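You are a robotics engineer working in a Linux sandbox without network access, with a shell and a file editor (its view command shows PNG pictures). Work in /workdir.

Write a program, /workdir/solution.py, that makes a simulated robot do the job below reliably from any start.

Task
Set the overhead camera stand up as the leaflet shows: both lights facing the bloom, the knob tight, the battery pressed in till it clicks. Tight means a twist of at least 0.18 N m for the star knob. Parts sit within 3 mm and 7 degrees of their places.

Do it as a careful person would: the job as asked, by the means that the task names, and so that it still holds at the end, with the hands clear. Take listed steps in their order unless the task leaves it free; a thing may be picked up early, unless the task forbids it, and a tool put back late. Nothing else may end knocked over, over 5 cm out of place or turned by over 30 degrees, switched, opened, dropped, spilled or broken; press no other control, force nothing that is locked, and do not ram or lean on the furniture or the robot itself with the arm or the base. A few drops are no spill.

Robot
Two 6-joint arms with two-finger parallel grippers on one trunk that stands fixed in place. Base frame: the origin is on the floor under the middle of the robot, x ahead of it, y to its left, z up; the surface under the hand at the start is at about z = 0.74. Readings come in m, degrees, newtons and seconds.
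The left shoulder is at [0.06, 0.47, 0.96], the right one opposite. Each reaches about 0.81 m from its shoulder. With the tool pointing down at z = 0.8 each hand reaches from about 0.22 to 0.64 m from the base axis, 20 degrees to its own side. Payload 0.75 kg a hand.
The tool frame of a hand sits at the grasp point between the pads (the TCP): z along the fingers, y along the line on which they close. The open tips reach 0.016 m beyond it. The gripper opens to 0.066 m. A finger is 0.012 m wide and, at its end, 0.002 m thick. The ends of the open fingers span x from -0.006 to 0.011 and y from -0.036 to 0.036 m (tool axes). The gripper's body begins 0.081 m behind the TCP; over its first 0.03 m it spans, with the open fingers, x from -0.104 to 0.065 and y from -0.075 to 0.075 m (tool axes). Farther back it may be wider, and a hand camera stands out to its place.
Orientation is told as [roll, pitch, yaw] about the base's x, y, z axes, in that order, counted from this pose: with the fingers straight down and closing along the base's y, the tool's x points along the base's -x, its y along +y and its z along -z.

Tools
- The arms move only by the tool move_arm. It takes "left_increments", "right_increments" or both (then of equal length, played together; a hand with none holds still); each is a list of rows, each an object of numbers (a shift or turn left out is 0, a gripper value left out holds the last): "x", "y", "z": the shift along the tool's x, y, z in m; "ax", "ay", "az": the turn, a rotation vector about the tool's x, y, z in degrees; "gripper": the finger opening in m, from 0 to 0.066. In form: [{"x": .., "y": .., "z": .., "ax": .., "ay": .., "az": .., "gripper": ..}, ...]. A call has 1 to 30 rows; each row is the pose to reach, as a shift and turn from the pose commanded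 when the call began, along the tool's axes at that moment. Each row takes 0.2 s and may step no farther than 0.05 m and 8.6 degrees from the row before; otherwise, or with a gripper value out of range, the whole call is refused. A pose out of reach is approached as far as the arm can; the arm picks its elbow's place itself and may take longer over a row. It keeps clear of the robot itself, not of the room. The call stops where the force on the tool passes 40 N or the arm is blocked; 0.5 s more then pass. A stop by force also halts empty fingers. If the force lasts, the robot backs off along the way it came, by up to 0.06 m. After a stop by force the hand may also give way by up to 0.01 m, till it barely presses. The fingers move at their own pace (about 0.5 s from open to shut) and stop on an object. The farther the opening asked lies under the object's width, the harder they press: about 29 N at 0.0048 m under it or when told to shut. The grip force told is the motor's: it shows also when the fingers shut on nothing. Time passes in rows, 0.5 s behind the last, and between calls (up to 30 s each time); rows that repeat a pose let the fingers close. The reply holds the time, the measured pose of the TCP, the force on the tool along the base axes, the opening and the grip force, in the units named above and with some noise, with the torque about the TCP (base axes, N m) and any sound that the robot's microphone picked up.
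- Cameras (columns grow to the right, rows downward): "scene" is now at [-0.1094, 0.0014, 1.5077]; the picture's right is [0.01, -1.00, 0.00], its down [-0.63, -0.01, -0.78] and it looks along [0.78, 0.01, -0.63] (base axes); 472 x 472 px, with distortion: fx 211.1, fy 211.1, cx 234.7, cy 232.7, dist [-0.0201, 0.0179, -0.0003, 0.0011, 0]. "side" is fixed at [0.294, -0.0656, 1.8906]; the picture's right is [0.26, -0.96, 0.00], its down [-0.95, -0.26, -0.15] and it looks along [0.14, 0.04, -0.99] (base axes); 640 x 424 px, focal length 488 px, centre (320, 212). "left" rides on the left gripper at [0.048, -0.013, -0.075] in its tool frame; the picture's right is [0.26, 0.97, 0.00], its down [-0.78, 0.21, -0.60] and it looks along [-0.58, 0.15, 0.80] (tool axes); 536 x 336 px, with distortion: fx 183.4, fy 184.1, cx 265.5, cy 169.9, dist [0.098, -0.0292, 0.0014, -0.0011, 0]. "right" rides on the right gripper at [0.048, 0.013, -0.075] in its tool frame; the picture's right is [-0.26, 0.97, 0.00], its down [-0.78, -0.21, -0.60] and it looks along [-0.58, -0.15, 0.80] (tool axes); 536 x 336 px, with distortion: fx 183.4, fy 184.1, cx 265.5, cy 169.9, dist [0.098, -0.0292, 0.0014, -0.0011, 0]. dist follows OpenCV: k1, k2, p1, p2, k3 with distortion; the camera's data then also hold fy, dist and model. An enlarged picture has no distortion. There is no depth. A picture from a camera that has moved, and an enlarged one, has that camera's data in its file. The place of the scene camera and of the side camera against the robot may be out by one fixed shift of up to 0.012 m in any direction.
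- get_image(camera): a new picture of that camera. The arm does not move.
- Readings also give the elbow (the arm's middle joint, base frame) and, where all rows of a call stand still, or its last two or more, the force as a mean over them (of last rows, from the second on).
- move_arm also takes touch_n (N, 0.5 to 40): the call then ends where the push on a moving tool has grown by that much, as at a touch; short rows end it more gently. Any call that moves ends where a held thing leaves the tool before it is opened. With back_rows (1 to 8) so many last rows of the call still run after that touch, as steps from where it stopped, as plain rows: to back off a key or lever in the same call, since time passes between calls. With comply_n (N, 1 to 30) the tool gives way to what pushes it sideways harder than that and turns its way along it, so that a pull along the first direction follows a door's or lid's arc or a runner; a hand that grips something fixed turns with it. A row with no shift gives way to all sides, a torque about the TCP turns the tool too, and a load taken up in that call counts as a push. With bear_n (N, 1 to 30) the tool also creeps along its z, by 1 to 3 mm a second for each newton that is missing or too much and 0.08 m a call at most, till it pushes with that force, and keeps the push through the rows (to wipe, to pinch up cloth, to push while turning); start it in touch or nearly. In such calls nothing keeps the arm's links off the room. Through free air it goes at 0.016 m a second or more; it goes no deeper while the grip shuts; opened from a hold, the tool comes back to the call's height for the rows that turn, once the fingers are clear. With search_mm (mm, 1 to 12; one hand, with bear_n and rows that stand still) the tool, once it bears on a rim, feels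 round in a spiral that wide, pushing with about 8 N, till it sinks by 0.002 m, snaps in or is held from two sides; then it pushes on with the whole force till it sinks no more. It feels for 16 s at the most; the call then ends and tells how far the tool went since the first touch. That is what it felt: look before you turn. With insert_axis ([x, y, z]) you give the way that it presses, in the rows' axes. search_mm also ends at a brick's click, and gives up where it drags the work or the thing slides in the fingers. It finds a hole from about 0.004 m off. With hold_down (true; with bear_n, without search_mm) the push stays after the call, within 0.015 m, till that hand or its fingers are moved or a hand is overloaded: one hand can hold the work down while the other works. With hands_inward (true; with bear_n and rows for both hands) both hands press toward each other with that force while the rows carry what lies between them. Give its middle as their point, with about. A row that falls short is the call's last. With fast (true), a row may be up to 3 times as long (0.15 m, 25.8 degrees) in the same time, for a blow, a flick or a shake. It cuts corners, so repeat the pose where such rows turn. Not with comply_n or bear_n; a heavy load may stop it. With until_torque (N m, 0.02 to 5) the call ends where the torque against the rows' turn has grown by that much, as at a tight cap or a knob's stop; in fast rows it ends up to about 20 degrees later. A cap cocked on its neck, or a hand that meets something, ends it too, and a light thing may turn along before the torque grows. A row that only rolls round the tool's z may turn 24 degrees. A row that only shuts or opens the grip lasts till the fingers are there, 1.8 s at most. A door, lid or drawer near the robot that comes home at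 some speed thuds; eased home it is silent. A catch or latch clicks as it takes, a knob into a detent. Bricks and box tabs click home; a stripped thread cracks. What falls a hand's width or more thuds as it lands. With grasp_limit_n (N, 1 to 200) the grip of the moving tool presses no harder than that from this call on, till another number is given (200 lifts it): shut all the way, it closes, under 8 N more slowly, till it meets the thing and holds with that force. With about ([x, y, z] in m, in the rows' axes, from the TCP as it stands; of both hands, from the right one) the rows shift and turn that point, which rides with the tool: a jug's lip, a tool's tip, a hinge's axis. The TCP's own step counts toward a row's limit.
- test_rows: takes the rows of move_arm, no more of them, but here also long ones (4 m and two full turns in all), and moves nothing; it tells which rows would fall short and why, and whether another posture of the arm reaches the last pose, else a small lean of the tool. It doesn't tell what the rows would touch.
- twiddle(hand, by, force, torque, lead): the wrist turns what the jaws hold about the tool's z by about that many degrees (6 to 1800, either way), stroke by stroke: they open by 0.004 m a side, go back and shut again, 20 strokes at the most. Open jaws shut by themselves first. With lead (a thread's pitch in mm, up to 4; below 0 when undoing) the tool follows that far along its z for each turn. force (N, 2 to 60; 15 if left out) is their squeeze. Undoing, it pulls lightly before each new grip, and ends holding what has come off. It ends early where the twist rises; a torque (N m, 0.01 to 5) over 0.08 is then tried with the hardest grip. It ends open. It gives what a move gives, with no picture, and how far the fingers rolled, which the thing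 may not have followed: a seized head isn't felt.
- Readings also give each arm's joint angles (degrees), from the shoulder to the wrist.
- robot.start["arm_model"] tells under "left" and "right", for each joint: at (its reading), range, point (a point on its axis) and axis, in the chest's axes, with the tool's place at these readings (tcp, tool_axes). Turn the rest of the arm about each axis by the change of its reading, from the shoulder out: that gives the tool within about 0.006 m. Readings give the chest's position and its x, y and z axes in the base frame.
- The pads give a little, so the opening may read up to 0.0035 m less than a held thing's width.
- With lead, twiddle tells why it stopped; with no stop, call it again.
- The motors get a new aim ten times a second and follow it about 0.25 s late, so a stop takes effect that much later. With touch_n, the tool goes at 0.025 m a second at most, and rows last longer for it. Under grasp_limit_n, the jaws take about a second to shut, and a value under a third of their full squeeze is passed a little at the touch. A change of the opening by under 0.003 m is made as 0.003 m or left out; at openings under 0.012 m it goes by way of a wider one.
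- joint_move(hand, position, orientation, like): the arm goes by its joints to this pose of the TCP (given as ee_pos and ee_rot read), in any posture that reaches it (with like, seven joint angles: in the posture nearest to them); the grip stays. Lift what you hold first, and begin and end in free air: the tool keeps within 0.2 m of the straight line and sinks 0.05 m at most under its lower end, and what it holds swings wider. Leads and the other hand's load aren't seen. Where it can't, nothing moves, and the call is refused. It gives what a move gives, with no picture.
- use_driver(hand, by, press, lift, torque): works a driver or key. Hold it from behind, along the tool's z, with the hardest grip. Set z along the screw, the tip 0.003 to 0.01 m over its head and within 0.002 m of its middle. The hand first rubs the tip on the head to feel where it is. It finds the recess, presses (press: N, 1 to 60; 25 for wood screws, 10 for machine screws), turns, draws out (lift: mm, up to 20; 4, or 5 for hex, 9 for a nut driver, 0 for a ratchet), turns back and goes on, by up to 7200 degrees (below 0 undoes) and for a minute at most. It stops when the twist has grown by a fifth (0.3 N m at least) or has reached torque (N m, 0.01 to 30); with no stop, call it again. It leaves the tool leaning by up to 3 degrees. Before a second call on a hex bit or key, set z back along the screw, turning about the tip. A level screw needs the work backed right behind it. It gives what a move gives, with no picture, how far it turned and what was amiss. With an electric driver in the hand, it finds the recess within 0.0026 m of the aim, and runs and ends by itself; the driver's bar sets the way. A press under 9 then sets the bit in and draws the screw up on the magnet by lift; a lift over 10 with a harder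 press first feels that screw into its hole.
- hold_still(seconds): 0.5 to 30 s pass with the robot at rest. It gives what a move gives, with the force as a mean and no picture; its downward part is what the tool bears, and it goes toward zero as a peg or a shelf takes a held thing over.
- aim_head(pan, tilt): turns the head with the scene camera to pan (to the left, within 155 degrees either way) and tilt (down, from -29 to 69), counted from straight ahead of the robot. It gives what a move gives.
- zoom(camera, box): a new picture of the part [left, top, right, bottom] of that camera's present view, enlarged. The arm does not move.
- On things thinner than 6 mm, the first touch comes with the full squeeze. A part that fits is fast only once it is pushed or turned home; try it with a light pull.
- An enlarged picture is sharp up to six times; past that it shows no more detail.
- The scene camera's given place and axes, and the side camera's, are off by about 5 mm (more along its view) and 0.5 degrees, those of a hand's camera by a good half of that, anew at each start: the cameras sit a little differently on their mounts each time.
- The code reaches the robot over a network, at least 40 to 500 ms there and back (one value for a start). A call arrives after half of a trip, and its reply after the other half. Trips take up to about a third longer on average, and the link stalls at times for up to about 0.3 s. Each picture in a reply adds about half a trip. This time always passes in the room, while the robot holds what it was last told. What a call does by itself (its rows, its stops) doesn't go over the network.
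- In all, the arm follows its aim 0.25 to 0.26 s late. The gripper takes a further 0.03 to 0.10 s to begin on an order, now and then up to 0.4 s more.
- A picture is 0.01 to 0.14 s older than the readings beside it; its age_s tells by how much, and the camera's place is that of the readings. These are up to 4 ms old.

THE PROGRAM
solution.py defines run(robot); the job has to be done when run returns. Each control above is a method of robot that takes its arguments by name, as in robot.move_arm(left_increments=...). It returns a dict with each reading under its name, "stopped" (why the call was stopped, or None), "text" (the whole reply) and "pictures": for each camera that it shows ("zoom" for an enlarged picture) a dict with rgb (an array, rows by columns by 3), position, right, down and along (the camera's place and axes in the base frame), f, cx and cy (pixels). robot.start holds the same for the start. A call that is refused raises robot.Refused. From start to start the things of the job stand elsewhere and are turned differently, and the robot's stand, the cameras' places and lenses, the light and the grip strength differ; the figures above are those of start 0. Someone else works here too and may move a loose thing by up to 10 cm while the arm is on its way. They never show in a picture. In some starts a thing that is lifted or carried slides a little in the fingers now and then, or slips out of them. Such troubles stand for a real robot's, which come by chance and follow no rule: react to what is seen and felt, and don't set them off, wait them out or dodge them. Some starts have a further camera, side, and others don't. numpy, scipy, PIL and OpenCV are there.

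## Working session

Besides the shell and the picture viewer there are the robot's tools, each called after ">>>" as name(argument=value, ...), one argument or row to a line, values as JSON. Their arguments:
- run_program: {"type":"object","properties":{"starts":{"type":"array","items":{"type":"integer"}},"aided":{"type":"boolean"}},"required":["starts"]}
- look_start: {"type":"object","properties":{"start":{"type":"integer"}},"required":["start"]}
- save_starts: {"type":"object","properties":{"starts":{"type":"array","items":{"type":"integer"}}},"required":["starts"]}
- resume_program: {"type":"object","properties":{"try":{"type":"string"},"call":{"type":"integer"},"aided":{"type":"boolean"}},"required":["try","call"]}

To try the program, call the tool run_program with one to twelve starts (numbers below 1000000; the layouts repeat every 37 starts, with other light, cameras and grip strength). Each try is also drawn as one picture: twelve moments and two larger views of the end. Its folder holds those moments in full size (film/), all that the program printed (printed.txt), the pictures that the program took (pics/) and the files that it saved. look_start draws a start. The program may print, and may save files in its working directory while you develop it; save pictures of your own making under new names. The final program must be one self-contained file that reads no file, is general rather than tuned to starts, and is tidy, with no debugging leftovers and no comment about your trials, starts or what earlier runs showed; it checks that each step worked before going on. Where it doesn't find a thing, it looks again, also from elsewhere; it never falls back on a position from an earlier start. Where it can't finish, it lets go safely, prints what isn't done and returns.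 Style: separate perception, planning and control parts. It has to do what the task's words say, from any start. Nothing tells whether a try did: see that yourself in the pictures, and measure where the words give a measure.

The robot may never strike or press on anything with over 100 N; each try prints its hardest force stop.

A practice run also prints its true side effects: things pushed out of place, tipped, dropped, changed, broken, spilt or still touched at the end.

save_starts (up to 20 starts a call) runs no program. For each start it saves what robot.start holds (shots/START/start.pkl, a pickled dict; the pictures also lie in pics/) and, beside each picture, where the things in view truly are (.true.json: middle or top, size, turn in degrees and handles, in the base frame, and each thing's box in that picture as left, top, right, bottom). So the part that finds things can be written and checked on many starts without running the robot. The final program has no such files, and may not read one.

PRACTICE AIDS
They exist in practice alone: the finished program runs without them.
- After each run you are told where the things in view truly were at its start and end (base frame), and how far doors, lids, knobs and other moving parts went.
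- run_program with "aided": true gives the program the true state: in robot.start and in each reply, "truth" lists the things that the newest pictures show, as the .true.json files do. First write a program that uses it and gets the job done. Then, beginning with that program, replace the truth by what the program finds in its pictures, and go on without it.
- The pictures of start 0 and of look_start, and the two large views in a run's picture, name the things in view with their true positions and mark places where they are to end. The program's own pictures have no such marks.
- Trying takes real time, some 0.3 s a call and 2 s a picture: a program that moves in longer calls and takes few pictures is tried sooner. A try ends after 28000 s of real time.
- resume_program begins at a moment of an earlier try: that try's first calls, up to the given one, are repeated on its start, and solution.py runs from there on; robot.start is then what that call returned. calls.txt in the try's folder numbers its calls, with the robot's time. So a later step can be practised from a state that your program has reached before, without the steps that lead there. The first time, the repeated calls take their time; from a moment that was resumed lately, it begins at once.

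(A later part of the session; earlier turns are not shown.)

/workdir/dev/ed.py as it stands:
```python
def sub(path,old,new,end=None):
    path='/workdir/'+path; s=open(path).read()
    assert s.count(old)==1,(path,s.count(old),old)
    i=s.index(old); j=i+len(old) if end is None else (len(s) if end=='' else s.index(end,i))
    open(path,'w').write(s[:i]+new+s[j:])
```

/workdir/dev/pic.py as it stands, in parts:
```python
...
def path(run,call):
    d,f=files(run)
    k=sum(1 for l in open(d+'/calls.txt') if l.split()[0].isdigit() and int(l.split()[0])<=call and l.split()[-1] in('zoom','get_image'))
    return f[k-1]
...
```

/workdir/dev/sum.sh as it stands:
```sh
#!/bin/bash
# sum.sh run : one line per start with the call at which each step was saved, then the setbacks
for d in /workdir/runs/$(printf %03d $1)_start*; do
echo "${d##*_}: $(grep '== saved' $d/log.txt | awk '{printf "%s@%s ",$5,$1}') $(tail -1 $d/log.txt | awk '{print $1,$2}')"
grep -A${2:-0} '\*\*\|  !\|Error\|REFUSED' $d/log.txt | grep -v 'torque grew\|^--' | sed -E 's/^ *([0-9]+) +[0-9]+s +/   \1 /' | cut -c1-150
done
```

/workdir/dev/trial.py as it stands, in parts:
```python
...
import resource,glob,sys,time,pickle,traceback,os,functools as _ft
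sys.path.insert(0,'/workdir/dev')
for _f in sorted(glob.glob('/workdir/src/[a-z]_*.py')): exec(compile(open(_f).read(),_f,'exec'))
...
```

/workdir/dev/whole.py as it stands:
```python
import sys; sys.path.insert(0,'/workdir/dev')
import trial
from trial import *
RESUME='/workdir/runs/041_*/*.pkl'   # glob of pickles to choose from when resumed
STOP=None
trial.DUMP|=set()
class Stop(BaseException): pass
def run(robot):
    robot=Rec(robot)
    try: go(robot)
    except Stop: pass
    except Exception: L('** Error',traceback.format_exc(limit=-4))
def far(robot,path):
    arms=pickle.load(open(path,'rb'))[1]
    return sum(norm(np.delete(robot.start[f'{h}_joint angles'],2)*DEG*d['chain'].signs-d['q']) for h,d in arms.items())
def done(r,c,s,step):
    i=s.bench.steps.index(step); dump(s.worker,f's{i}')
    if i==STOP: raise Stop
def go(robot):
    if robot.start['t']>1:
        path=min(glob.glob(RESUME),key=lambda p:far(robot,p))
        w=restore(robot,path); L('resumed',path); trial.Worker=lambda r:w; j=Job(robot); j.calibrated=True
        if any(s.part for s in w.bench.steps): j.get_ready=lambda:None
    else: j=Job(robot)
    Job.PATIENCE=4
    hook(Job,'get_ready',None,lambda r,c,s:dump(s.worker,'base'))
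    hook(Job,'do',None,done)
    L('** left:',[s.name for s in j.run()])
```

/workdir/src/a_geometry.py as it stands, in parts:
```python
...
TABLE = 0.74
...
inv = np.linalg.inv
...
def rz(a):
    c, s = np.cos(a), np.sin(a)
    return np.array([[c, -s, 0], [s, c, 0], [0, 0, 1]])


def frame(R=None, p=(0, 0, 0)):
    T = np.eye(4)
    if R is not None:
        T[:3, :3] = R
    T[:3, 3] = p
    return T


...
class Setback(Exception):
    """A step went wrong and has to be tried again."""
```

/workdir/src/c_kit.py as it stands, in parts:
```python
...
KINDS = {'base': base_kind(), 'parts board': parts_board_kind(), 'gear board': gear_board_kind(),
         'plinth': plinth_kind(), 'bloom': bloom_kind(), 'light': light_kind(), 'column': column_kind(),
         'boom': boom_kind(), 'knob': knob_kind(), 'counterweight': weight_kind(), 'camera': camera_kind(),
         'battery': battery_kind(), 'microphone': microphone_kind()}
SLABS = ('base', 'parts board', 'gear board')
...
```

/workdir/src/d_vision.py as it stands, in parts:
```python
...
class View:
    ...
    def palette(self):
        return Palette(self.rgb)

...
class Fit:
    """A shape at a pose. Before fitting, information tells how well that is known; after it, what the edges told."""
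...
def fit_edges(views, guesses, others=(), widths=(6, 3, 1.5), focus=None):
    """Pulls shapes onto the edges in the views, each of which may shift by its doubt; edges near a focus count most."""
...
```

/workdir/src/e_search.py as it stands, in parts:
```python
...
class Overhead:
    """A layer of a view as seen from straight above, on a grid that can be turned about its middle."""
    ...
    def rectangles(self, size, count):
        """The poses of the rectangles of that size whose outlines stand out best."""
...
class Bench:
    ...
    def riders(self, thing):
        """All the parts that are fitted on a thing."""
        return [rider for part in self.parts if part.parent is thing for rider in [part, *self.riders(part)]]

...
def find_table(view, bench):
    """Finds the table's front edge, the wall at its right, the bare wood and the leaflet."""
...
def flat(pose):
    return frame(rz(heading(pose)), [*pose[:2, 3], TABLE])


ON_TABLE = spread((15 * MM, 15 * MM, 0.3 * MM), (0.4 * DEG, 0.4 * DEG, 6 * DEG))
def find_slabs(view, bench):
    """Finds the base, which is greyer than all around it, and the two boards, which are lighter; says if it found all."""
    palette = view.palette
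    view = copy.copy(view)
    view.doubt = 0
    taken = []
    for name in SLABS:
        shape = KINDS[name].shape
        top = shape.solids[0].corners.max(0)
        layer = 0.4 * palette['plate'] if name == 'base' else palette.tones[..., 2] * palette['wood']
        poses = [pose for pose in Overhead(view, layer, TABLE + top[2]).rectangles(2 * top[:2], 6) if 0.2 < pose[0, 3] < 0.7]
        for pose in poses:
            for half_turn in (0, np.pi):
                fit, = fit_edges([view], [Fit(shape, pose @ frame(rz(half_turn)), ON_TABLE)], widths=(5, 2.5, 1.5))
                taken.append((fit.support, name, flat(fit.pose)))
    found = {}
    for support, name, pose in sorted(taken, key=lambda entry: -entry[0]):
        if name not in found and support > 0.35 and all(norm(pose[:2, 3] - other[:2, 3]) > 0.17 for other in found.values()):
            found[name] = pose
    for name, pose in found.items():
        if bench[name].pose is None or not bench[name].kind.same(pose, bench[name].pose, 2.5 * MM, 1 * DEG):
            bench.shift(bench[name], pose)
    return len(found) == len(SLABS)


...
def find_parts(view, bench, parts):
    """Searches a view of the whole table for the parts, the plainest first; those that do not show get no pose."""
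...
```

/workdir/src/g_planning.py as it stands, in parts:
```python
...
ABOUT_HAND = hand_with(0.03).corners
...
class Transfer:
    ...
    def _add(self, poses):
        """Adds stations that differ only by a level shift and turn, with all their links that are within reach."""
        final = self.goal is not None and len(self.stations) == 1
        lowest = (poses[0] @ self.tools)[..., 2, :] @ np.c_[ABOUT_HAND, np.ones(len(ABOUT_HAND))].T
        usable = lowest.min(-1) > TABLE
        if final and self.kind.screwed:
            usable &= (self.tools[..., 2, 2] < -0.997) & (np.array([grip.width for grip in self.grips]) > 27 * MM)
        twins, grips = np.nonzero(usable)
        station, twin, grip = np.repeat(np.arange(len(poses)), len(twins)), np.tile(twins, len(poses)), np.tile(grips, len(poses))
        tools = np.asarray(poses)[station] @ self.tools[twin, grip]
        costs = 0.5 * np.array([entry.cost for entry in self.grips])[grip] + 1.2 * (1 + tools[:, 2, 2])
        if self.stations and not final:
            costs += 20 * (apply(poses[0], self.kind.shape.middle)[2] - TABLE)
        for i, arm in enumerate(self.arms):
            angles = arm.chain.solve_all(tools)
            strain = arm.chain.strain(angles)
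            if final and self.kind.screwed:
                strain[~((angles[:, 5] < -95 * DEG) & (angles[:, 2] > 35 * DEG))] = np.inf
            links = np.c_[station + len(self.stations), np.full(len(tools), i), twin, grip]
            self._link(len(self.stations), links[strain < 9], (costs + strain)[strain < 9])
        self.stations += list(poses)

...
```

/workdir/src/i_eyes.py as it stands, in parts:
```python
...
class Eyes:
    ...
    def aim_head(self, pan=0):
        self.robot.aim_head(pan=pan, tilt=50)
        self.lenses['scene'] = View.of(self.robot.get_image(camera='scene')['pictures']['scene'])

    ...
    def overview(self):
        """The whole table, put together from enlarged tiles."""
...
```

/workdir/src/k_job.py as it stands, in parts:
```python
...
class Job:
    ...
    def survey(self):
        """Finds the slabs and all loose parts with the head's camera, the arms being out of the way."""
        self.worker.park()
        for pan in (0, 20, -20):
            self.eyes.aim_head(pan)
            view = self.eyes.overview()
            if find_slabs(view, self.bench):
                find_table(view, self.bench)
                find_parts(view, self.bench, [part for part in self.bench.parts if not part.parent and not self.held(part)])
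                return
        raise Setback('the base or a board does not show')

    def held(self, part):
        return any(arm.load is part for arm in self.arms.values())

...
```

```bash
cd /workdir && cat src/d_vision.py && sed -n '/^class Calibration/,$p' src/f_arm_model.py
```

```text
# ======================================================================================================================
# Perception: fitting shapes to the edges in pictures
# ======================================================================================================================

class Palette:
    """Tells the kit's colours apart by redness, blueness and brightness: logarithms, counted from the table's wood."""

    USUAL_WOOD = np.array([0.17, -0.35, 4.9], np.float32)
    SOFTNESS = (0.06, 0.06, 0.2)
    RANGES = {'wood': ((-0.12, 0.2), (-0.22, 0.16), (-1.2, 0.8)),
              'plate': ((-0.33, -0.07), (0.2, 0.48), (-0.8, 1.0)),
              'white': ((-0.33, -0.04), (0.16, 0.48), (-0.65, 1.5)),
              'hollow': ((-0.33, -0.02), (0.12, 0.48), (-3, 0.1)),
              'steel': ((-0.33, 0.0), (0.12, 0.5), (-1.0, 1.5)),
              'dark': ((-0.36, 0.12), (0.05, 0.5), (-5, -0.45)),
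              'blue': ((-3, -0.33), (0.42, 3), (-3, 1.5)),
              'teal': ((-3, -0.4), (-0.3, 0.38), (-3, 1.5)),
              'red': ((0.55, 3), (-0.32, 0.6), (-4, 1.5)),
              'petal': ((0.5, 3), (-3, -0.14), (-4, 1.5)),
              'stalk': ((-3, -0.35), (-3, -0.1), (-4, 1.5)),
              'brass': ((-0.2, 0.58), (-3, -0.42), (-2, 1.5)),
              'led': ((-0.25, 0.3), (-3, -0.12), (-1.0, 1.5))}

    def __init__(self, rgb):
        red, green, blue = cv2.split(np.log(cv2.GaussianBlur(rgb.astype(np.float32), (0, 0), 1) + 8))
        tones = np.dstack([red - green, blue - green, green])
        sample = tones[::5, ::5].reshape(-1, 3)
        wooden = sample[(np.abs(sample - self.USUAL_WOOD) < (0.15, 0.2, 1.0)).all(1)]
        self.tones = tones - np.median(np.vstack([wooden, np.tile(self.USUAL_WOOD, (200, 1))]), axis=0)
        self.layers = {}

    def __getitem__(self, colour):
        """How much each pixel looks like that colour, from 0 to 1."""
        if colour not in self.layers:
            layer = np.ones(self.tones.shape[:2], np.float32)
            for tone, (low, high), soft in zip(cv2.split(self.tones), self.RANGES[colour], self.SOFTNESS):
                layer *= ramp(np.minimum(tone - low, high - tone), -soft, soft)
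            self.layers[colour] = np.maximum(layer, 0.8 * self['red']) if colour == 'petal' else layer
        return self.layers[colour]


class View:
    """An undistorted picture and the pose of the camera that took it."""

    def __init__(self, rgb, f, cx, cy, pose):
        self.rgb, self.f, self.centre, self.pose = rgb, f, np.array([cx, cy]) - 0.5, pose
        self.size = np.array(rgb.shape[1::-1])
        self.smooth = cv2.GaussianBlur(np.sqrt(rgb.astype(np.float32) + 12) * 16, (0, 0), 0.8)
        self.blockers = []      # (shape, pose) pairs, in the camera's frame, of the robot's parts that are in view
        self.doubt = 1.0        # how far its pose may be off, in multiples of the usual

    @classmethod
    def of(cls, picture):
        axes = np.stack([picture['right'], picture['down'], picture['along']], 1)
        pose = frame(Rotation.from_matrix(axes).as_matrix(), picture['position'])
        return cls(picture['rgb'], picture['f'], picture['cx'], picture['cy'], pose)

    @property
    def eye(self):
        return self.pose[:3, 3]

    def palette(self):
        return Palette(self.rgb)

    def local(self, points):
        return (points - self.eye) @ self.pose[:3, :3]

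    def project(self, points):
        p = self.local(points)
        return self.centre + self.f * p[..., :2] / np.maximum(p[..., 2:], 1e-3)

    def ray(self, pixels):
        flat = (np.asarray(pixels, float) - self.centre) / self.f
        return np.concatenate([flat, np.ones_like(flat[..., :1])], -1) @ self.pose[:3, :3].T

    def on_level(self, pixels, z):
        ray = self.ray(pixels)
        return self.eye + ray * ((z - self.eye[2]) / np.minimum(ray[..., 2], -1e-6))[..., None]

    def inside(self, pixels, margin=0):
        return ((pixels >= margin) & (pixels <= self.size - 1 - margin)).all(-1)

    def hidden(self, points, others):
        """Which points are covered by the (shape, pose) pairs in others or by what rides with the camera."""
        return hidden_by(self._with_blockers(others), self.eye, points)

    def silhouette(self, others):
        """Which pixels show one of the (shape, pose) pairs or what rides with the camera."""
        mask = np.zeros(self.rgb.shape[:2], np.uint8)
        for shape, pose in self._with_blockers(others):
            for solid in shape.solids:
                corners = apply(pose, solid.corners)
                corners = corners[self.local(corners)[:, 2] > 0.01]
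                if len(corners) > 2:
                    cv2.fillConvexPoly(mask, cv2.convexHull(self.project(corners).round().astype(np.int32)), 1)
        return mask > 0

    def _with_blockers(self, others):
        return list(others) + [(shape, self.pose @ pose) for shape, pose in self.blockers]


def mosaic(tiles):
    """One view out of enlargements that were taken from the same place."""
    f = tiles[0].f
    corners = np.array([(corner - tile.centre) * f / tile.f for tile in tiles for corner in (0, tile.size - 1)])
    centre, size = -corners.min(0), np.ptp(corners, axis=0).astype(int)
    total = np.zeros((size[1], size[0], 4), np.float32)
    for tile in tiles:
        scale = f / tile.f
        weight = np.outer(*(np.bartlett(n + 2)[1:-1] ** 2 for n in tile.size[::-1]))[..., None]
        layers = np.dstack([tile.rgb * weight, weight]).astype(np.float32)
        total += cv2.warpAffine(layers, np.c_[scale * np.eye(2), centre - scale * tile.centre], tuple(size.tolist()))
    rgb = total[..., :3] / np.maximum(total[..., 3:], 1e-20)
    return View(rgb.round().astype(np.uint8), f, *(centre + 0.5), tiles[0].pose)


class EdgeMatch:
    """The visible edges of a shape in one view, each with the steps in colour found across it within some reach."""

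    def __init__(self, view, shape, pose, others, reach):
        self.view = view
        points, tangents = shape.edges(apply(inv(pose), view.eye))
        world = apply(pose, points)
        pixels = view.project(world)
        along = view.project(world + tangents @ pose[:3, :3].T * 1e-4) - pixels
        depth = view.local(world)[:, 2]
        keep = view.inside(pixels, 3) & (depth > 0.02) & (norm(along, axis=1) * depth > 0.25e-4 * view.f)
        keep[keep] = ~view.hidden(world[keep], [(shape, pose)] + list(others))
        self.points, self.pixels, along = points[keep], pixels[keep], unit(along[keep])
        self.across = along @ [[0, 1], [-1, 0]]
        self.steps, self.strengths = np.zeros((2, len(self.points), 1))
        self.leeway = np.zeros(len(self.points))
        if len(self.points) and shape.ragged:
            solids = [shape.solids[i] for i in np.argmin([solid.distance(self.points) for solid in shape.solids], axis=0)]
            inward = view.project(apply(pose, np.array([solid.middle for solid in solids]))) - self.pixels
            self.across *= np.where((inward * self.across).sum(1, keepdims=True) < 0, -1, 1)
            self.leeway = np.array([shape.ragged[solid.colour] for solid in solids]) * view.f / depth[keep]
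            stencil = cv2.GaussianBlur(np.max([view.palette[colour] for colour in shape.ragged], axis=0), (0, 0), 0.8)
            self._choose(30 * np.maximum(self._changes(stencil, along, reach + 2.5 * self.leeway.max()), 0))
        elif len(self.points):
            change = self._changes(view.smooth, along, reach)
            grey = change.mean(2)
            self._choose(np.sqrt(grey ** 2 + 3 * ((change - grey[..., None]) ** 2).sum(2)))

    def _changes(self, image, along, reach):
        """How the image changes, pixel by pixel, across each edge point."""
        places, profile = np.arange(-np.ceil(reach) - 2, np.ceil(reach) + 3), 0
        for side in (-2, 0, 2):
            grid = (self.pixels + side * along)[:, None] + places[:, None] * self.across[:, None]
            profile = profile + cv2.remap(image, grid.astype(np.float32), None, cv2.INTER_LINEAR, borderMode=cv2.BORDER_REPLICATE) / 3
        return (profile[:, 2:] - profile[:, :-2]) / 2

    def _choose(self, slope, candidates=4):
        left, mid, right = slope[:, :-2], slope[:, 1:-1], slope[:, 2:]
        peaks = np.where((mid > left) & (mid >= right), mid, 0)
        fine = np.arange(mid.shape[1]) - mid.shape[1] // 2 + np.clip((right - left) / (2 * np.maximum(2 * mid - left - right, 1e-6)), -0.5, 0.5)
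        best = np.argsort(-peaks, axis=1)[:, :candidates]
        self.steps = np.take_along_axis(fine, best, 1)
        self.strengths = np.clip((np.take_along_axis(peaks, best, 1) - 1.2) / 5, 0, 1)

    def residuals(self, pose, width):
        """Distances in pixels to the likeliest step for each edge point, and how far each is to be trusted."""
        now = ((self.view.project(apply(pose, self.points)) - self.pixels) * self.across).sum(1)
        errors = self.steps - now[:, None]
        trust = self.strengths * np.exp(-0.5 * (errors / (width + self.leeway[:, None])) ** 2)
        best = trust.argmax(1)[:, None]
        return np.take_along_axis(errors, best, 1)[:, 0], np.take_along_axis(trust, best, 1)[:, 0]

    def jacobian(self, pose, pivot):
        """How the edge points move across their edges as the shape is shifted, and turned about the pivot."""
        world = apply(pose, self.points)
        p = self.view.local(world)
        gradient = np.c_[self.across, -(self.across * p[:, :2]).sum(1) / p[:, 2]] * self.view.f / p[:, 2:]
        gradient = gradient @ self.view.pose[:3, :3].T
        return np.c_[gradient, np.cross(world - pivot, gradient)]


def spread(shift, turn):
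    """The information matrix of a pose known to within these standard deviations."""
    return np.diag(1 / np.r_[np.broadcast_to(shift, 3), np.broadcast_to(turn, 3)] ** 2)


def shifted_to(information, lever):
    """The information on a pose, restated for turns about a point that lies off the old pivot by minus the lever."""
    change = np.eye(6)
    change[:3, 3:] = np.cross(lever, np.eye(3))
    return change.T @ information @ change


@dataclass
class Fit:
    """A shape at a pose. Before fitting, information tells how well that is known; after it, what the edges told."""
    shape: Shape
    pose: np.ndarray
    information: np.ndarray = field(default_factory=lambda: spread(20 * MM, 20 * DEG))
    support: float = 0.0        # the share of its visible edges that were found
    count: int = 0


def guess(thing, shift, turn, about=None, axes=np.eye(3)):
    """A thing at its present pose, which may be off by so much along the axes and about a point, by default its middle."""
    change = block_diag(axes, axes)
    lever = (thing.middle if about is None else about) - thing.pose[:3, 3]
    return Fit(thing.shape, thing.pose, shifted_to(change @ spread(shift, turn) @ change.T, lever))


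def fit_edges(views, guesses, others=(), widths=(6, 3, 1.5), focus=None):
    """Pulls shapes onto the edges in the views, each of which may shift by its doubt; edges near a focus count most."""
    views, poses, count = [copy.copy(view) for view in views], [entry.pose for entry in guesses], len(guesses)
    pivot = apply(poses[0], guesses[0].shape.middle) if focus is None else focus
    priors = [entry.information for entry in guesses]
    priors += [spread(1.2 * MM, 0.3 * DEG) / (view.doubt ** 2 + 1e-6) for view in views]
    prior, drift = block_diag(*priors), np.zeros((len(priors), 6))
    for width in widths:
        bodies = [(entry.shape, pose) for entry, pose in zip(guesses, poses)]
        matches = [(i, count + j, EdgeMatch(view, *body, bodies[:i] + bodies[i + 1:] + list(others), 2.5 * width))
                   for i, body in enumerate(bodies) for j, view in enumerate(views)]
        matches = [entry for entry in matches if len(entry[2].points)]
        for _ in range(4):
            information, pull, trusts = np.zeros_like(prior), -prior @ drift.ravel(), [[] for _ in guesses]
            for i, j, match in matches:
                errors, trust = match.residuals(poses[i], width)
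                trusts[i].extend(trust)
                if focus is not None:
                    trust = trust / (1 + (norm(apply(poses[i], match.points) - focus, axis=1) / 0.04) ** 2)
                J = np.hstack([match.jacobian(poses[i], poses[i][:3, 3]), -match.jacobian(poses[i], pivot)])
                weighted, index = J.T * trust / (1 + width + 2 * match.leeway) ** 2, np.r_[6 * i:6 * i + 6, 6 * j:6 * j + 6]
                information[np.ix_(index, index)] += weighted @ J
                pull[index] += weighted @ errors
            steps = np.linalg.solve(information + prior, pull).reshape(-1, 6)
            drift += steps
            poses = [nudged(pose, step) for pose, step in zip(poses, steps)]
            for view, step in zip(views, steps[count:]):
                view.pose = frame(rot(step[3:]), pivot + step[:3]) @ moved(view.pose, -pivot)
    return [Fit(entry.shape, pose, information[6 * i:6 * i + 6, 6 * i:6 * i + 6], sum(trust) / max(len(trust), 1), len(trust))
            for i, (entry, pose, trust) in enumerate(zip(guesses, poses, trusts))]


def caught(view, shape, pose, reach=9 * DEG):
    """The view, turned about its eye so that a shape falls on the strongest edges within reach of where it should be."""
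    slopes = [cv2.Sobel(view.smooth, -1, *axis) / 8 for axis in ((1, 0), (0, 1))]
    layers = np.array([cv2.GaussianBlur(np.minimum(norm(slopes[0] * np.cos(a) + slopes[1] * np.sin(a), axis=2), 10)
                                        .astype(np.float32), (0, 0), 2) for a in np.arange(8) * np.pi / 8])
    layers = np.pad(layers - layers.mean(0), ((0, 0), (1, 1), (1, 1)))
    steps = np.arange(-reach * view.f, reach * view.f, 3)
    shifts, found = np.array(list(itertools.product(steps, steps))), []
    for roll in np.arange(-6, 7, 2) * DEG:
        trial = copy.copy(view)
        trial.pose = frame(rot(roll * unit(pose[:3, 3] - view.eye)) @ view.pose[:3, :3], view.eye)
        match = EdgeMatch(trial, shape, pose, (), 1)
        if len(match.points):
            layer = np.round(np.arctan2(match.across[:, 1], match.across[:, 0]) * 8 / np.pi).astype(int) % 8
            pixels = np.clip(match.pixels + shifts[:, None] + 1.5, 0, view.size + 1).astype(int)
            scores = layers[layer, pixels[..., 1], pixels[..., 0]].mean(1)
            middle = match.pixels.mean(0)
            turn = swing(trial.ray(middle + shifts[scores.argmax()]), trial.ray(middle))
            trial.pose = frame(turn @ trial.pose[:3, :3], view.eye)
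            found.append((scores.max(), trial))
    return max(found, key=lambda entry: entry[0], default=(0, view))[1]
class Calibration:
    """Finds the errors of both arms and of the scene camera from sightings of the slabs, which lie flat on the table."""

    ARM = np.r_[np.array([2, 2, 2, 4, 3, 3]) * DEG, [1.5 * MM] * 3, [0.2 * DEG] * 3, np.array([5, 3, 3]) * MM, [0.4 * DEG] * 2]
    SPREADS = np.r_[ARM, ARM, [8 * MM] * 3, [0.6 * DEG] * 3, [0.05, 0.05, 0.2] * 3]
    FIELDS = dict(zip((*HANDS, 'scene', *SLABS), np.split(np.arange(49), [17, 34, 40, 43, 46])))

    def __init__(self, chains, bench):
        self.chains, self.bench, self.sightings = chains, bench, []
        self.first_guesses = {name: bench[name].pose for name in SLABS}
        self.values = np.zeros(len(self.SPREADS))
        self._hand_out()

    @property
    def scene_error(self):
        return self.values[self.FIELDS['scene']]

    def add(self, camera, source, slab, view, fit):
        """Takes in one sighting; its source is the arm's joint angles, or the told pose of the scene camera."""
        lever = np.eye(6)
        lever[:3, 3:] = np.cross(fit.pose[:3, 3] - view.eye, np.eye(3))
        doubt = 2 * inv(fit.information + spread(0.05, 0.5)) + lever @ inv(spread(0.3 * MM, 0.08 * DEG)) @ lever.T
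        self.sightings.append((camera, source, slab, inv(view.pose) @ fit.pose, np.linalg.cholesky(inv(doubt)).T))
        for _ in range(3):
            information, pull = np.diag(self.SPREADS ** -2.0), -self.values / self.SPREADS ** 2
            for sighting in self.sightings:
                index = np.r_[self.FIELDS[sighting[0]], self.FIELDS[sighting[2]]]
                error = self._error(self.values, *sighting)
                J = np.array([self._error(self.values + step, *sighting) - error for step in 1e-6 * np.eye(49)[index]]) / 1e-6
                weight = 1 / (1 + (error ** 2).mean() / 4)
                information[np.ix_(index, index)] += weight * J @ J.T
                pull[index] -= weight * J @ error
            self.values += np.linalg.solve(information, pull)
        self._hand_out()

    def agreeing(self, camera):
        """How many of a camera's sightings agree with the outcome."""
        return sum((self._error(self.values, *sighting) ** 2).mean() < 6 for sighting in self.sightings if sighting[0] == camera)

    def _slab(self, values, name):
        x, y, turn = values[self.FIELDS[name]]
        return nudged(self.first_guesses[name], np.array([x, y, 0, 0, 0, turn]))

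    def _error(self, values, camera, source, slab, seen, whitening):
        if camera in HANDS:
            self.chains[camera].adjust(values[self.FIELDS[camera]])
            pose = self.chains[camera].camera(source)
        else:
            pose = nudged(source, values[self.FIELDS[camera]])
        return whitening @ offset(self._slab(values, slab), pose @ seen)

    def _hand_out(self):
        for hand, chain in self.chains.items():
            chain.adjust(self.values[self.FIELDS[hand]])
        for name in SLABS:
            self.bench[name].pose = self._slab(self.values, name)
```

```bash
cd /workdir && cat dev/ed.py && cat > /tmp/e.py <<'E'
import sys; sys.path.insert(0,'/workdir/dev')
from ed import sub
sub('src/d_vision.py','''            pixels = np.clip(match.pixels + shifts[:, None] + 1.5, 0, view.size + 1).astype(int)
            scores = layers[layer, pixels[..., 1], pixels[..., 0]].mean(1)
''','''            places = (np.clip(pixel + shifts + 1.5, 0, view.size + 1).astype(int) for pixel in match.pixels)
            scores = sum(layers[i, place[:, 1], place[:, 0]] for i, place in zip(layer, places)) / len(layer)
''')
sub('src/g_planning.py','''        lowest = (poses[0] @ self.tools)[..., 2, :] @ np.c_[ABOUT_HAND, np.ones(len(ABOUT_HAND))].T
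        usable = lowest.min(-1) > TABLE
''','''        usable = np.array([(tools[:, 2, :3] @ ABOUT_HAND.T).min(1) + tools[:, 2, 3] > TABLE for tools in poses[0] @ self.tools])
''')
sub('src/e_search.py','''    for name in SLABS:
        shape = KINDS[name].shape
''','''    for name, slab in bench.slabs.items():
        top = slab.shape.solids[0].corners.max(0)
        layer = 0.4 * palette['plate'] if name == 'base' else palette.tones[..., 2] * palette['wood']
        poses = [pose @ frame(rz(half_turn)) for pose in Overhead(view, layer, TABLE + top[2]).rectangles(2 * top[:2], 6)
                 for half_turn in (0, np.pi) if 0.2 < pose[0, 3] < 0.7]
        if riders := bench.riders(slab):
            poses = [slab.pose] + [pose for pose in poses if pose[:3, 0] @ slab.pose[:3, 0] > 0.7]
        for pose in poses:
            covers = [(rider.shape, pose @ inv(slab.pose) @ rider.pose) for rider in riders]
            fit, = fit_edges([view], [Fit(slab.shape, pose, ON_TABLE)], covers, (5, 2.5, 1.5))
            taken.append((fit.support + 0.05 * (pose is slab.pose), name, flat(fit.pose)))
''',end='''                taken.append((fit.support, name, flat(fit.pose)))
''')
sub('src/k_job.py','''        for pan in (0, 20, -20):
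''','''        for pan in (0, 20, -20, 0):
            self.eyes.aim_head(pan)
            view = self.eyes.overview()
            if find_slabs(view, self.bench):
                break
        if any(slab.pose is None for slab in self.bench.slabs.values()):
            raise Setback('the base or a board does not show')
        find_table(view, self.bench)
        find_parts(view, self.bench, [part for part in self.bench.parts if not part.parent and not self.held(part)])
''',end='''        raise Setback('the base or a board does not show')
''')
E
python3 /tmp/e.py; sed -n '/^def find_slabs/,/^class Evidence/p' src/e_search.py; sed -n '/def survey/,/def held/p' src/k_job.py
```

```text
def sub(path,old,new,end=None):
    path='/workdir/'+path; s=open(path).read()
    assert s.count(old)==1,(path,s.count(old),old)
    i=s.index(old); j=i+len(old) if end is None else (len(s) if end=='' else s.index(end,i))
    open(path,'w').write(s[:i]+new+s[j:])
def find_slabs(view, bench):
    """Finds the base, which is greyer than all around it, and the two boards, which are lighter; says if it found all."""
    palette = view.palette
    view = copy.copy(view)
    view.doubt = 0
    taken = []
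    for name, slab in bench.slabs.items():
        top = slab.shape.solids[0].corners.max(0)
        layer = 0.4 * palette['plate'] if name == 'base' else palette.tones[..., 2] * palette['wood']
        poses = [pose @ frame(rz(half_turn)) for pose in Overhead(view, layer, TABLE + top[2]).rectangles(2 * top[:2], 6)
                 for half_turn in (0, np.pi) if 0.2 < pose[0, 3] < 0.7]
        if riders := bench.riders(slab):
            poses = [slab.pose] + [pose for pose in poses if pose[:3, 0] @ slab.pose[:3, 0] > 0.7]
        for pose in poses:
            covers = [(rider.shape, pose @ inv(slab.pose) @ rider.pose) for rider in riders]
            fit, = fit_edges([view], [Fit(slab.shape, pose, ON_TABLE)], covers, (5, 2.5, 1.5))
            taken.append((fit.support + 0.05 * (pose is slab.pose), name, flat(fit.pose)))
                taken.append((fit.support, name, flat(fit.pose)))
    found = {}
    for support, name, pose in sorted(taken, key=lambda entry: -entry[0]):
        if name not in found and support > 0.35 and all(norm(pose[:2, 3] - other[:2, 3]) > 0.17 for other in found.values()):
            found[name] = pose
    for name, pose in found.items():
        if bench[name].pose is None or not bench[name].kind.same(pose, bench[name].pose, 2.5 * MM, 1 * DEG):
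            bench.shift(bench[name], pose)
    return len(found) == len(SLABS)


class Evidence:
    def survey(self):
        """Finds the slabs and all loose parts with the head's camera, the arms being out of the way."""
        self.worker.park()
        for pan in (0, 20, -20, 0):
            self.eyes.aim_head(pan)
            view = self.eyes.overview()
            if find_slabs(view, self.bench):
                break
        if any(slab.pose is None for slab in self.bench.slabs.values()):
            raise Setback('the base or a board does not show')
        find_table(view, self.bench)
        find_parts(view, self.bench, [part for part in self.bench.parts if not part.parent and not self.held(part)])
        raise Setback('the base or a board does not show')

    def held(self, part):
```

```bash
cd /workdir && cat > /tmp/e.py <<'E'
import sys; sys.path.insert(0,'/workdir/dev')
from ed import sub
sub('src/e_search.py','''                taken.append((fit.support, name, flat(fit.pose)))
''','')
sub('src/k_job.py','''not self.held(part)])
        raise Setback('the base or a board does not show')
''','''not self.held(part)])
''')
E
python3 /tmp/e.py; python3 /tmp/mem.py | cut -c1-100 | grep -v plan; sed -i "s#runs/041_#runs/043_#" dev/whole.py; cp dev/whole.py solution.py
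```

```text
rss 90.91796875
rss 100.1640625
 slide 1 [361.5 -23.7] -11 awk [0.5 0.5] 2s
slide cur 0 peak 110 rss 148 2.5s
aside plinth cur 1 peak 324 rss 178 1.0s
aside bloom cur 1 peak 158 rss 130 0.5s
aside light cur 2 peak 41 rss 150 2.0s
aside light cur 2 peak 44 rss 155 0.4s
aside column cur 3 peak 14 rss 155 1.3s
aside boom cur 3 peak 13 rss 155 0.8s
aside knob cur 3 peak 114 rss 167 1.0s
aside counterweight cur 4 peak 34 rss 167 0.3s
aside camera cur 4 peak 73 rss 185 0.9s
aside battery cur 5 peak 67 rss 185 1.0s
aside microphone cur 5 peak 64 rss 185 1.1s
```

>>> run_program(
  starts=[25,27,28,29,30,31,32,33],
  aided=true,
)

```text
start 25: the program ran to its end; ended at 1774 s after 887 calls; force stops 0; side effects: none; picture: runs/043_start25/film.png
truly, at the start (base frame, m): camera stand base middle [0.515, 0.086, 0.762], turned -169.0 degrees; turntable plinth middle [0.36, 0.366, 0.768], turned -88.0 degrees; sample bloom middle [0.357, 0.451, 0.769], turned -88.0 degrees; mini panel light middle [0.389, -0.413, 0.748], turned -175.0 degrees; mini panel light middle [0.525, -0.542, 0.751], turned 173.0 degrees; square column middle [0.539, 0.406, 0.845], turned -88.0 degrees; boom arm middle [0.409, 0.579, 0.768], turned -114.0 degrees; counterweight middle [0.626, 0.367, 0.757], turned 91.0 degrees; cube camera middle [0.309, -0.334, 0.765], turned 47.0 degrees; microphone middle [0.396, -0.389, 0.753], turned -57.0 degrees; star knob middle [0.455, 0.463, 0.771], turned -55.0 degrees; camera battery middle [0.48, -0.249, 0.765], turned -140.0 degrees; camera gear board middle [0.455, -0.25, 0.753], turned -90.0 degrees
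truly, at the end (base frame, m): camera stand base middle [0.363, -0.007, 0.762], turned -10.0 degrees; turntable plinth middle [0.356, -0.045, 0.76], turned 104.0 degrees; sample bloom middle [0.356, -0.045, 0.781], turned -45.0 degrees; mini panel light middle [0.263, -0.03, 0.799], turned -10.0 degrees; mini panel light middle [0.449, -0.062, 0.799], turned 170.0 degrees; square column middle [0.374, 0.057, 0.837], turned 169.0 degrees; boom arm middle [0.368, 0.031, 0.914], turned -12.0 degrees; counterweight middle [0.386, 0.112, 0.922], turned 71.0 degrees; cube camera middle [0.351, -0.045, 0.921], turned 168.0 degrees; microphone middle [0.529, -0.434, 0.751], turned -86.0 degrees; star knob middle [0.374, 0.057, 0.925], turned 2.0 degrees; camera battery middle [0.48, -0.249, 0.765], turned -140.0 degrees

start 27: the program ran to its end; ended at 1713 s after 1008 calls; force stops 0; side effects: none; picture: runs/043_start27/film.png
truly, at the start (base frame, m): camera stand base middle [0.509, -0.011, 0.762], turned -76.0 degrees; turntable plinth middle [0.362, 0.273, 0.768], turned -86.0 degrees; sample bloom middle [0.357, 0.358, 0.769], turned -86.0 degrees; mini panel light middle [0.513, -0.471, 0.748], turned -57.0 degrees; mini panel light middle [0.406, -0.468, 0.748], turned 18.0 degrees; square column middle [0.539, 0.319, 0.845], turned -86.0 degrees; boom arm middle [0.449, 0.434, 0.772], turned -86.0 degrees; counterweight middle [0.62, 0.31, 0.757], turned -86.0 degrees; cube camera middle [0.281, -0.353, 0.758], turned 93.0 degrees; microphone middle [0.402, -0.434, 0.75], turned -82.0 degrees; star knob middle [0.454, 0.378, 0.771], turned 19.0 degrees; camera battery middle [0.472, -0.27, 0.765], turned 100.0 degrees; camera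 gear board middle [0.465, -0.291, 0.753], turned -89.0 degrees; camera stand leaflet middle [0.768, -0.258, 0.873], turned -83.0 degrees; blue linen napkin middle [0.627, -0.56, 0.76], its own corners [[0.614, -0.562, 0.741], [0.555, -0.616, 0.741], [0.644, -0.592, 0.787], [0.743, -0.537, 0.741]], 16% lying open; stand parts board middle [0.457, 0.354, 0.764], turned -86.0 degrees
truly, at the end (base frame, m): camera stand base middle [0.369, -0.013, 0.762], turned -9.0 degrees; turntable plinth middle [0.362, -0.052, 0.76], turned -27.0 degrees; sample bloom middle [0.362, -0.052, 0.781], turned -5.0 degrees; mini panel light middle [0.456, -0.068, 0.799], turned 171.0 degrees; mini panel light middle [0.269, -0.037, 0.799], turned -10.0 degrees; square column middle [0.379, 0.05, 0.837], turned -99.0 degrees; boom arm middle [0.374, 0.022, 0.914], turned -10.0 degrees; counterweight middle [0.388, 0.104, 0.923], turned -62.0 degrees; cube camera middle [0.36, -0.054, 0.919], turned -10.0 degrees; microphone middle [0.402, -0.42, 0.751], turned 90.0 degrees; star knob middle [0.379, 0.048, 0.926], turned 57.0 degrees; camera battery middle [0.36, -0.055, 0.942], turned 171.0 degrees

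start 28: the program ran to its end; ended at 1958 s after 1001 calls; force stops 0; side effects: none; picture: runs/043_start28/film.png
truly, at the start (base frame, m): camera stand base middle [0.478, 0.019, 0.762], turned -177.0 degrees; turntable plinth middle [0.305, 0.265, 0.768], turned -90.0 degrees; sample bloom middle [0.305, 0.35, 0.769], turned -90.0 degrees; mini panel light middle [0.501, -0.362, 0.766], turned -92.0 degrees; mini panel light middle [0.313, -0.459, 0.748], turned -153.0 degrees; square column middle [0.485, 0.3, 0.845], turned -90.0 degrees; boom arm middle [0.377, 0.457, 0.772], turned -88.0 degrees; counterweight middle [0.543, 0.365, 0.768], turned -101.0 degrees; cube camera middle [0.407, -0.455, 0.763], turned -105.0 degrees; microphone middle [0.276, -0.193, 0.75], turned 19.0 degrees; star knob middle [0.385, 0.345, 0.771], turned -90.0 degrees; camera battery middle [0.45, -0.342, 0.765], turned -66.0 degrees; camera gear board middle [0.445, -0.257, 0.753], turned -91.0 degrees; stand parts board middle [0.405, 0.34, 0.764], turned -90.0 degrees; camera stand leaflet middle [0.752, -0.233, 0.873], turned -99.0 degrees
truly, at the end (base frame, m): camera stand base middle [0.37, 0.035, 0.762], turned -35.0 degrees; turntable plinth middle [0.347, 0.003, 0.76], turned -56.0 degrees; sample bloom middle [0.347, 0.003, 0.781], turned -64.0 degrees; mini panel light middle [0.27, 0.058, 0.799], turned -35.0 degrees; mini panel light middle [0.424, -0.052, 0.799], turned 145.0 degrees; square column middle [0.407, 0.088, 0.837], turned -125.0 degrees; boom arm middle [0.39, 0.064, 0.914], turned -35.0 degrees; counterweight middle [0.438, 0.133, 0.923], turned -125.0 degrees; cube camera middle [0.346, 0.0, 0.919], turned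 146.0 degrees; microphone middle [0.377, 0.044, 0.93], turned -130.0 degrees; star knob middle [0.406, 0.087, 0.926], turned -27.0 degrees; camera battery middle [0.346, 0.0, 0.942], turned 146.0 degrees

start 29: the program ran to its end; ended at 1668 s after 977 calls; force stops 0; side effects: none; picture: runs/043_start29/film.png
truly, at the start (base frame, m): camera stand base middle [0.464, -0.067, 0.762], turned 18.0 degrees; turntable plinth middle [0.305, 0.165, 0.768], turned -90.0 degrees; sample bloom middle [0.305, 0.25, 0.769], turned -90.0 degrees; mini panel light middle [0.475, -0.34, 0.791], turned -90.0 degrees; mini panel light middle [0.508, -0.624, 0.763], turned 142.0 degrees; square column middle [0.485, 0.2, 0.845], turned -90.0 degrees; boom arm middle [0.403, 0.32, 0.772], turned -90.0 degrees; counterweight middle [0.358, 0.389, 0.75], turned -152.0 degrees; cube camera middle [0.34, -0.345, 0.767], turned -90.0 degrees; microphone middle [0.411, -0.556, 0.751], turned -46.0 degrees; star knob middle [0.541, 0.164, 0.771], turned -174.0 degrees; camera battery middle [0.308, -0.566, 0.747], turned 1.0 degrees; camera gear board middle [0.405, -0.4, 0.753], turned -90.0 degrees; camera stand leaflet middle [0.761, -0.328, 0.873], turned -99.0 degrees; stand parts board middle [0.405, 0.24, 0.764], turned -90.0 degrees; blue linen napkin middle [0.577, -0.66, 0.76], its own corners [[0.561, -0.663, 0.741], [0.506, -0.72, 0.741], [0.592, -0.692, 0.786], [0.693, -0.637, 0.741]], 16% lying open
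truly, at the end (base frame, m): camera stand base middle [0.345, -0.023, 0.762], turned -3.0 degrees; turntable plinth middle [0.343, -0.062, 0.76], turned -159.0 degrees; sample bloom middle [0.343, -0.062, 0.781], turned -18.0 degrees; mini panel light middle [0.437, -0.069, 0.799], turned 176.0 degrees; mini panel light middle [0.248, -0.057, 0.799], turned -3.0 degrees; square column middle [0.349, 0.04, 0.837], turned -93.0 degrees; boom arm middle [0.347, 0.012, 0.914], turned -4.0 degrees; counterweight middle [0.353, 0.095, 0.923], turned -124.0 degrees; cube camera middle [0.342, -0.065, 0.919], turned -4.0 degrees; microphone middle [0.346, -0.014, 0.93], turned 72.0 degrees; star knob middle [0.349, 0.039, 0.926], turned -129.0 degrees; camera battery middle [0.342, -0.066, 0.942], turned 176.0 degrees; camera gear board middle [0.405, -0.4, 0.753], turned -90.0 degrees

start 30: the program ran to its end; ended at 2423 s after 1427 calls; force stops 0; side effects: none; picture: runs/043_start30/film.png
truly, at the start (base frame, m): camera stand base middle [0.533, 0.015, 0.762], turned -11.0 degrees; turntable plinth middle [0.361, 0.401, 0.768], turned 89.0 degrees; sample bloom middle [0.396, 0.335, 0.769], turned -74.0 degrees; mini panel light middle [0.587, -0.234, 0.791], turned -90.0 degrees; mini panel light middle [0.387, -0.46, 0.748], turned 156.0 degrees; square column middle [0.583, 0.337, 0.845], turned -74.0 degrees; boom arm middle [0.462, 0.45, 0.772], turned 33.0 degrees; counterweight middle [0.523, 0.247, 0.768], turned 40.0 degrees; cube camera middle [0.452, -0.238, 0.767], turned -90.0 degrees; microphone middle [0.521, -0.459, 0.75], turned -147.0 degrees; star knob middle [0.627, 0.465, 0.755], turned 121.0 degrees; camera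 battery middle [0.341, -0.266, 0.747], turned -95.0 degrees; camera gear board middle [0.517, -0.293, 0.753], turned -90.0 degrees; stand parts board middle [0.495, 0.353, 0.764], turned -74.0 degrees
truly, at the end (base frame, m): camera stand base middle [0.392, -0.014, 0.761], turned -1.0 degrees; turntable plinth middle [0.391, -0.054, 0.759], turned 169.0 degrees; sample bloom middle [0.391, -0.054, 0.78], turned -46.0 degrees; mini panel light middle [0.486, -0.056, 0.799], turned 179.0 degrees; mini panel light middle [0.296, -0.052, 0.797], turned -1.0 degrees; square column middle [0.392, 0.05, 0.836], turned -91.0 degrees; boom arm middle [0.391, 0.021, 0.912], turned -2.0 degrees; counterweight middle [0.393, 0.105, 0.922], turned 14.0 degrees; cube camera middle [0.389, -0.056, 0.918], turned -1.0 degrees; microphone middle [0.39, -0.004, 0.929], turned 59.0 degrees; star knob middle [0.391, 0.048, 0.924], turned -108.0 degrees; camera battery middle [0.389, -0.056, 0.941], turned -1.0 degrees

start 31: the program ran to its end; ended at 1535 s after 855 calls; force stops 0; side effects: none; picture: runs/043_start31/film.png
truly, at the start (base frame, m): camera stand base middle [0.518, -0.011, 0.762], turned 33.0 degrees; turntable plinth middle [0.352, 0.226, 0.768], turned -89.0 degrees; sample bloom middle [0.35, 0.311, 0.769], turned -89.0 degrees; mini panel light middle [0.348, -0.339, 0.781], turned 136.0 degrees; mini panel light middle [0.406, -0.269, 0.774], turned 32.0 degrees; square column middle [0.531, 0.264, 0.845], turned -89.0 degrees; boom arm middle [0.425, 0.387, 0.772], turned -93.0 degrees; counterweight middle [0.427, 0.227, 0.768], turned -89.0 degrees; cube camera middle [0.499, -0.465, 0.764], turned -70.0 degrees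; microphone middle [0.351, -0.482, 0.751], turned -97.0 degrees; star knob middle [0.41, 0.304, 0.771], turned 10.0 degrees; camera battery middle [0.381, -0.283, 0.765], turned 132.0 degrees; camera gear board middle [0.462, -0.318, 0.753], turned -87.0 degrees; stand parts board middle [0.45, 0.302, 0.764], turned -89.0 degrees
truly, at the end (base frame, m): camera stand base middle [0.369, -0.013, 0.762], turned -11.0 degrees; turntable plinth middle [0.361, -0.052, 0.76], turned -32.0 degrees; sample bloom middle [0.36, -0.052, 0.781], turned -4.0 degrees; mini panel light middle [0.455, -0.07, 0.799], turned 169.0 degrees; mini panel light middle [0.268, -0.034, 0.799], turned -11.0 degrees; square column middle [0.381, 0.05, 0.837], turned -101.0 degrees; boom arm middle [0.376, 0.022, 0.914], turned -11.0 degrees; counterweight middle [0.392, 0.104, 0.923], turned -124.0 degrees; cube camera middle [0.36, -0.055, 0.919], turned -12.0 degrees; microphone middle [0.37, -0.003, 0.93], turned 36.0 degrees; star knob middle [0.381, 0.048, 0.926], turned 36.0 degrees; camera battery middle [0.36, -0.055, 0.942], turned 170.0 degrees

start 32: the program ran to its end; ended at 2221 s after 1052 calls; force stops 0; side effects: none; picture: runs/043_start32/film.png
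truly, at the start (base frame, m): camera stand base middle [0.524, 0.017, 0.762], turned 16.0 degrees; turntable plinth middle [0.343, 0.318, 0.768], turned -94.0 degrees; sample bloom middle [0.35, 0.403, 0.769], turned -94.0 degrees; mini panel light middle [0.525, -0.19, 0.791], turned -90.0 degrees; mini panel light middle [0.466, -0.407, 0.755], turned 90.0 degrees; square column middle [0.526, 0.339, 0.845], turned -94.0 degrees; boom arm middle [0.452, 0.465, 0.772], turned -94.0 degrees; counterweight middle [0.613, 0.379, 0.757], turned 85.0 degrees; cube camera middle [0.319, -0.402, 0.763], turned -11.0 degrees; microphone middle [0.393, -0.393, 0.75], turned 62.0 degrees; star knob middle [0.429, 0.392, 0.771], turned -94.0 degrees; camera battery middle [0.342, -0.232, 0.765], turned -137.0 degrees; camera gear board middle [0.455, -0.25, 0.753], turned -90.0 degrees; stand parts board middle [0.449, 0.385, 0.764], turned -94.0 degrees
truly, at the end (base frame, m): camera stand base middle [0.364, 0.003, 0.762], turned -8.0 degrees; turntable plinth middle [0.359, -0.037, 0.76], turned -118.0 degrees; sample bloom middle [0.359, -0.037, 0.781], turned -38.0 degrees; mini panel light middle [0.452, -0.05, 0.799], turned 172.0 degrees; mini panel light middle [0.264, -0.024, 0.799], turned -8.0 degrees; square column middle [0.373, 0.066, 0.837], turned 172.0 degrees; boom arm middle [0.369, 0.037, 0.914], turned -9.0 degrees; counterweight middle [0.382, 0.12, 0.923], turned 76.0 degrees; cube camera middle [0.358, -0.04, 0.919], turned 171.0 degrees; microphone middle [0.365, 0.012, 0.93], turned 108.0 degrees; star knob middle [0.373, 0.064, 0.926], turned -59.0 degrees; camera battery middle [0.358, -0.04, 0.942], turned 171.0 degrees

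start 33: the program ran to its end; ended at 1744 s after 1011 calls; force stops 0; side effects: none; picture: runs/043_start33/film.png
truly, at the start (base frame, m): camera stand base middle [0.556, 0.058, 0.762], turned 48.0 degrees; turntable plinth middle [0.405, 0.315, 0.768], turned -90.0 degrees; sample bloom middle [0.405, 0.4, 0.769], turned -90.0 degrees; mini panel light middle [0.618, -0.186, 0.791], turned -92.0 degrees; mini panel light middle [0.35, -0.368, 0.748], turned -103.0 degrees; square column middle [0.585, 0.35, 0.845], turned -90.0 degrees; boom arm middle [0.502, 0.47, 0.772], turned -90.0 degrees; counterweight middle [0.483, 0.36, 0.768], turned 38.0 degrees; cube camera middle [0.617, -0.385, 0.764], turned 92.0 degrees; microphone middle [0.544, -0.373, 0.75], turned 75.0 degrees; star knob middle [0.456, 0.532, 0.753], turned -7.0 degrees; camera battery middle [0.452, -0.269, 0.765], turned -89.0 degrees; camera gear board middle [0.545, -0.243, 0.753], turned -92.0 degrees; stand parts board middle [0.505, 0.39, 0.764], turned -90.0 degrees
truly, at the end (base frame, m): camera stand base middle [0.391, 0.004, 0.761], turned -4.0 degrees; turntable plinth middle [0.388, -0.035, 0.759], turned 157.0 degrees; sample bloom middle [0.388, -0.035, 0.78], turned -50.0 degrees; mini panel light middle [0.483, -0.043, 0.799], turned 176.0 degrees; mini panel light middle [0.294, -0.029, 0.797], turned -4.0 degrees; square column middle [0.395, 0.068, 0.836], turned -94.0 degrees; boom arm middle [0.392, 0.039, 0.913], turned -4.0 degrees; counterweight middle [0.398, 0.123, 0.922], turned 19.0 degrees; cube camera middle [0.387, -0.038, 0.918], turned 176.0 degrees; microphone middle [0.39, 0.014, 0.929], turned 63.0 degrees; star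 knob middle [0.394, 0.066, 0.924], turned -57.0 degrees; camera battery middle [0.387, -0.038, 0.941], turned 176.0 degrees
```

```bash
cd /workdir && dev/sum.sh 43; grep -h survey runs/043_start*/log.txt | awk '{print $NF}' | tr '\n' ' '
```

```text
start25: base@200 s0@278 s1@360 s2@412 s3@517 s4@567 s5@621 s6@728 s7@775 s8@821  887 902s
   422 ** blockers of light ['microphone']
   829 ** blockers of battery []
   829 ** Setback: there is no way to grip the battery.
   848 ** blockers of battery []
   848 ** Setback: there is no way to grip the battery.
   867 ** blockers of battery []
   867 ** Setback: there is no way to grip the battery.
   886 ** blockers of battery []
   886 ** Setback: there is no way to grip the battery.
   887 ** left: ['battery', 'microphone']
start27: base@169 s0@215 s1@277 s2@479 s3@570 s4@616 s5@665 s6@809 s7@851 s8@895 s9@943  1008 939s
   97 ! stopped in row 12 (right hand): the held thing left the tool; the commanded pose is now the measured one
   98 ** Setback: the right arm stopped in row 12 (right hand): the held thing left the tool; the commanded pose is now the measured one.
   501 ! stopped in row 7 (right hand): the held thing left the tool; the commanded pose is now the measured one
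   502 ** Setback: the right arm stopped in row 7 (right hand): the held thing left the tool; the commanded pose is now the measured one.
   940 ! heard: snap
   950 ** blockers of microphone []
   950 ** Setback: there is no way to grip the microphone.
   969 ** blockers of microphone []
   969 ** Setback: there is no way to grip the microphone.
   988 ** blockers of microphone []
   988 ** Setback: there is no way to grip the microphone.
   1007 ** blockers of microphone []
   1007 ** Setback: there is no way to grip the microphone.
   1008 ** left: ['microphone']
start28: base@185 s0@228 s1@284 s2@376 s3@453 s4@534 s5@583 s6@748 s7@790 s8@871 s9@943 s10@993  1001 1007s
   809 ! stopped in row 4 (right hand): the held thing left the tool; the commanded pose is now the measured one
   810 ** Setback: the right arm stopped in row 4 (right hand): the held thing left the tool; the commanded pose is now the measured one.
   940 ! heard: snap
   1001 ** left: []
start29: base@131 s0@178 s1@306 s2@352 s3@468 s4@516 s5@609 s6@735 s7@775 s8@821 s9@907 s10@952  977 930s
   904 ! heard: snap
   964 ** inspect light True
   975 ** inspect counterweight True
   977 ** left: []
start30: base@124 s0@177 s1@277 s2@330 s3@404 s4@453 s5@534 s6@1178 s7@1218 s8@1264 s9@1346 s10@1394  1427 1262s
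   652 ** Setback: the left hand cannot reach its goal.
   676 ** inspect knob False
   911 ** Setback: the knob does not go in.
   1343 ! heard: snap
   1407 ** inspect light True
   1417 ** inspect counterweight True
   1426 ** inspect microphone True
   1427 ** left: []
start31: base@183 s0@237 s1@296 s2@347 s3@398 s4@446 s5@513 s6@634 s7@680 s8@732 s9@777 s10@823  855 841s
   774 ! heard: snap
   835 ** inspect light True
   845 ** inspect counterweight True
   854 ** inspect microphone True
   855 ** left: []
start32: base@154 s0@235 s1@325 s2@375 s3@432 s4@482 s5@599 s6@816 s7@861 s8@911 s9@973 s10@1019  1052 1083s
   170 ! stopped in row 12 (left hand): the held thing left the tool; the commanded pose is now the measured one
   171 ** Setback: the left arm stopped in row 12 (left hand): the held thing left the tool; the commanded pose is now the measured one.
   497 ! stopped in row 7 (left hand): the held thing left the tool; the commanded pose is now the measured one
   498 ** Setback: the left arm stopped in row 7 (left hand): the held thing left the tool; the commanded pose is now the measured one.
   608 ** Setback: the knob is not where it was.
   735 ** Setback: the knob does not get tight.
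   759 ** inspect knob True
   970 ! heard: snap
   1032 ** inspect light True
   1043 ** inspect counterweight True
   1051 ** inspect microphone True
   1052 ** left: []
start33: base@149 s0@202 s1@264 s2@314 s3@440 s4@501 s5@627 s6@790 s7@837 s8@891 s9@936 s10@981  1011 952s
   933 ! heard: snap
   993 ** inspect light True
   1003 ** inspect counterweight True
   1010 ** inspect microphone True
   1011 ** left: []
294MB 315MB 342MB 343MB 343MB 346MB 346MB 407MB 519MB 291MB 309MB 346MB 346MB 346MB 346MB 356MB 386MB 477MB 343MB 395MB 395MB 404MB 404MB 405MB 306MB 337MB 352MB 295MB 317MB 345MB 347MB 383MB 301MB 331MB 348MB 350MB 350MB 304MB 324MB 349MB 349MB 350MB 353MB 353MB 383MB 279MB 296MB 328MB 331MB 
```

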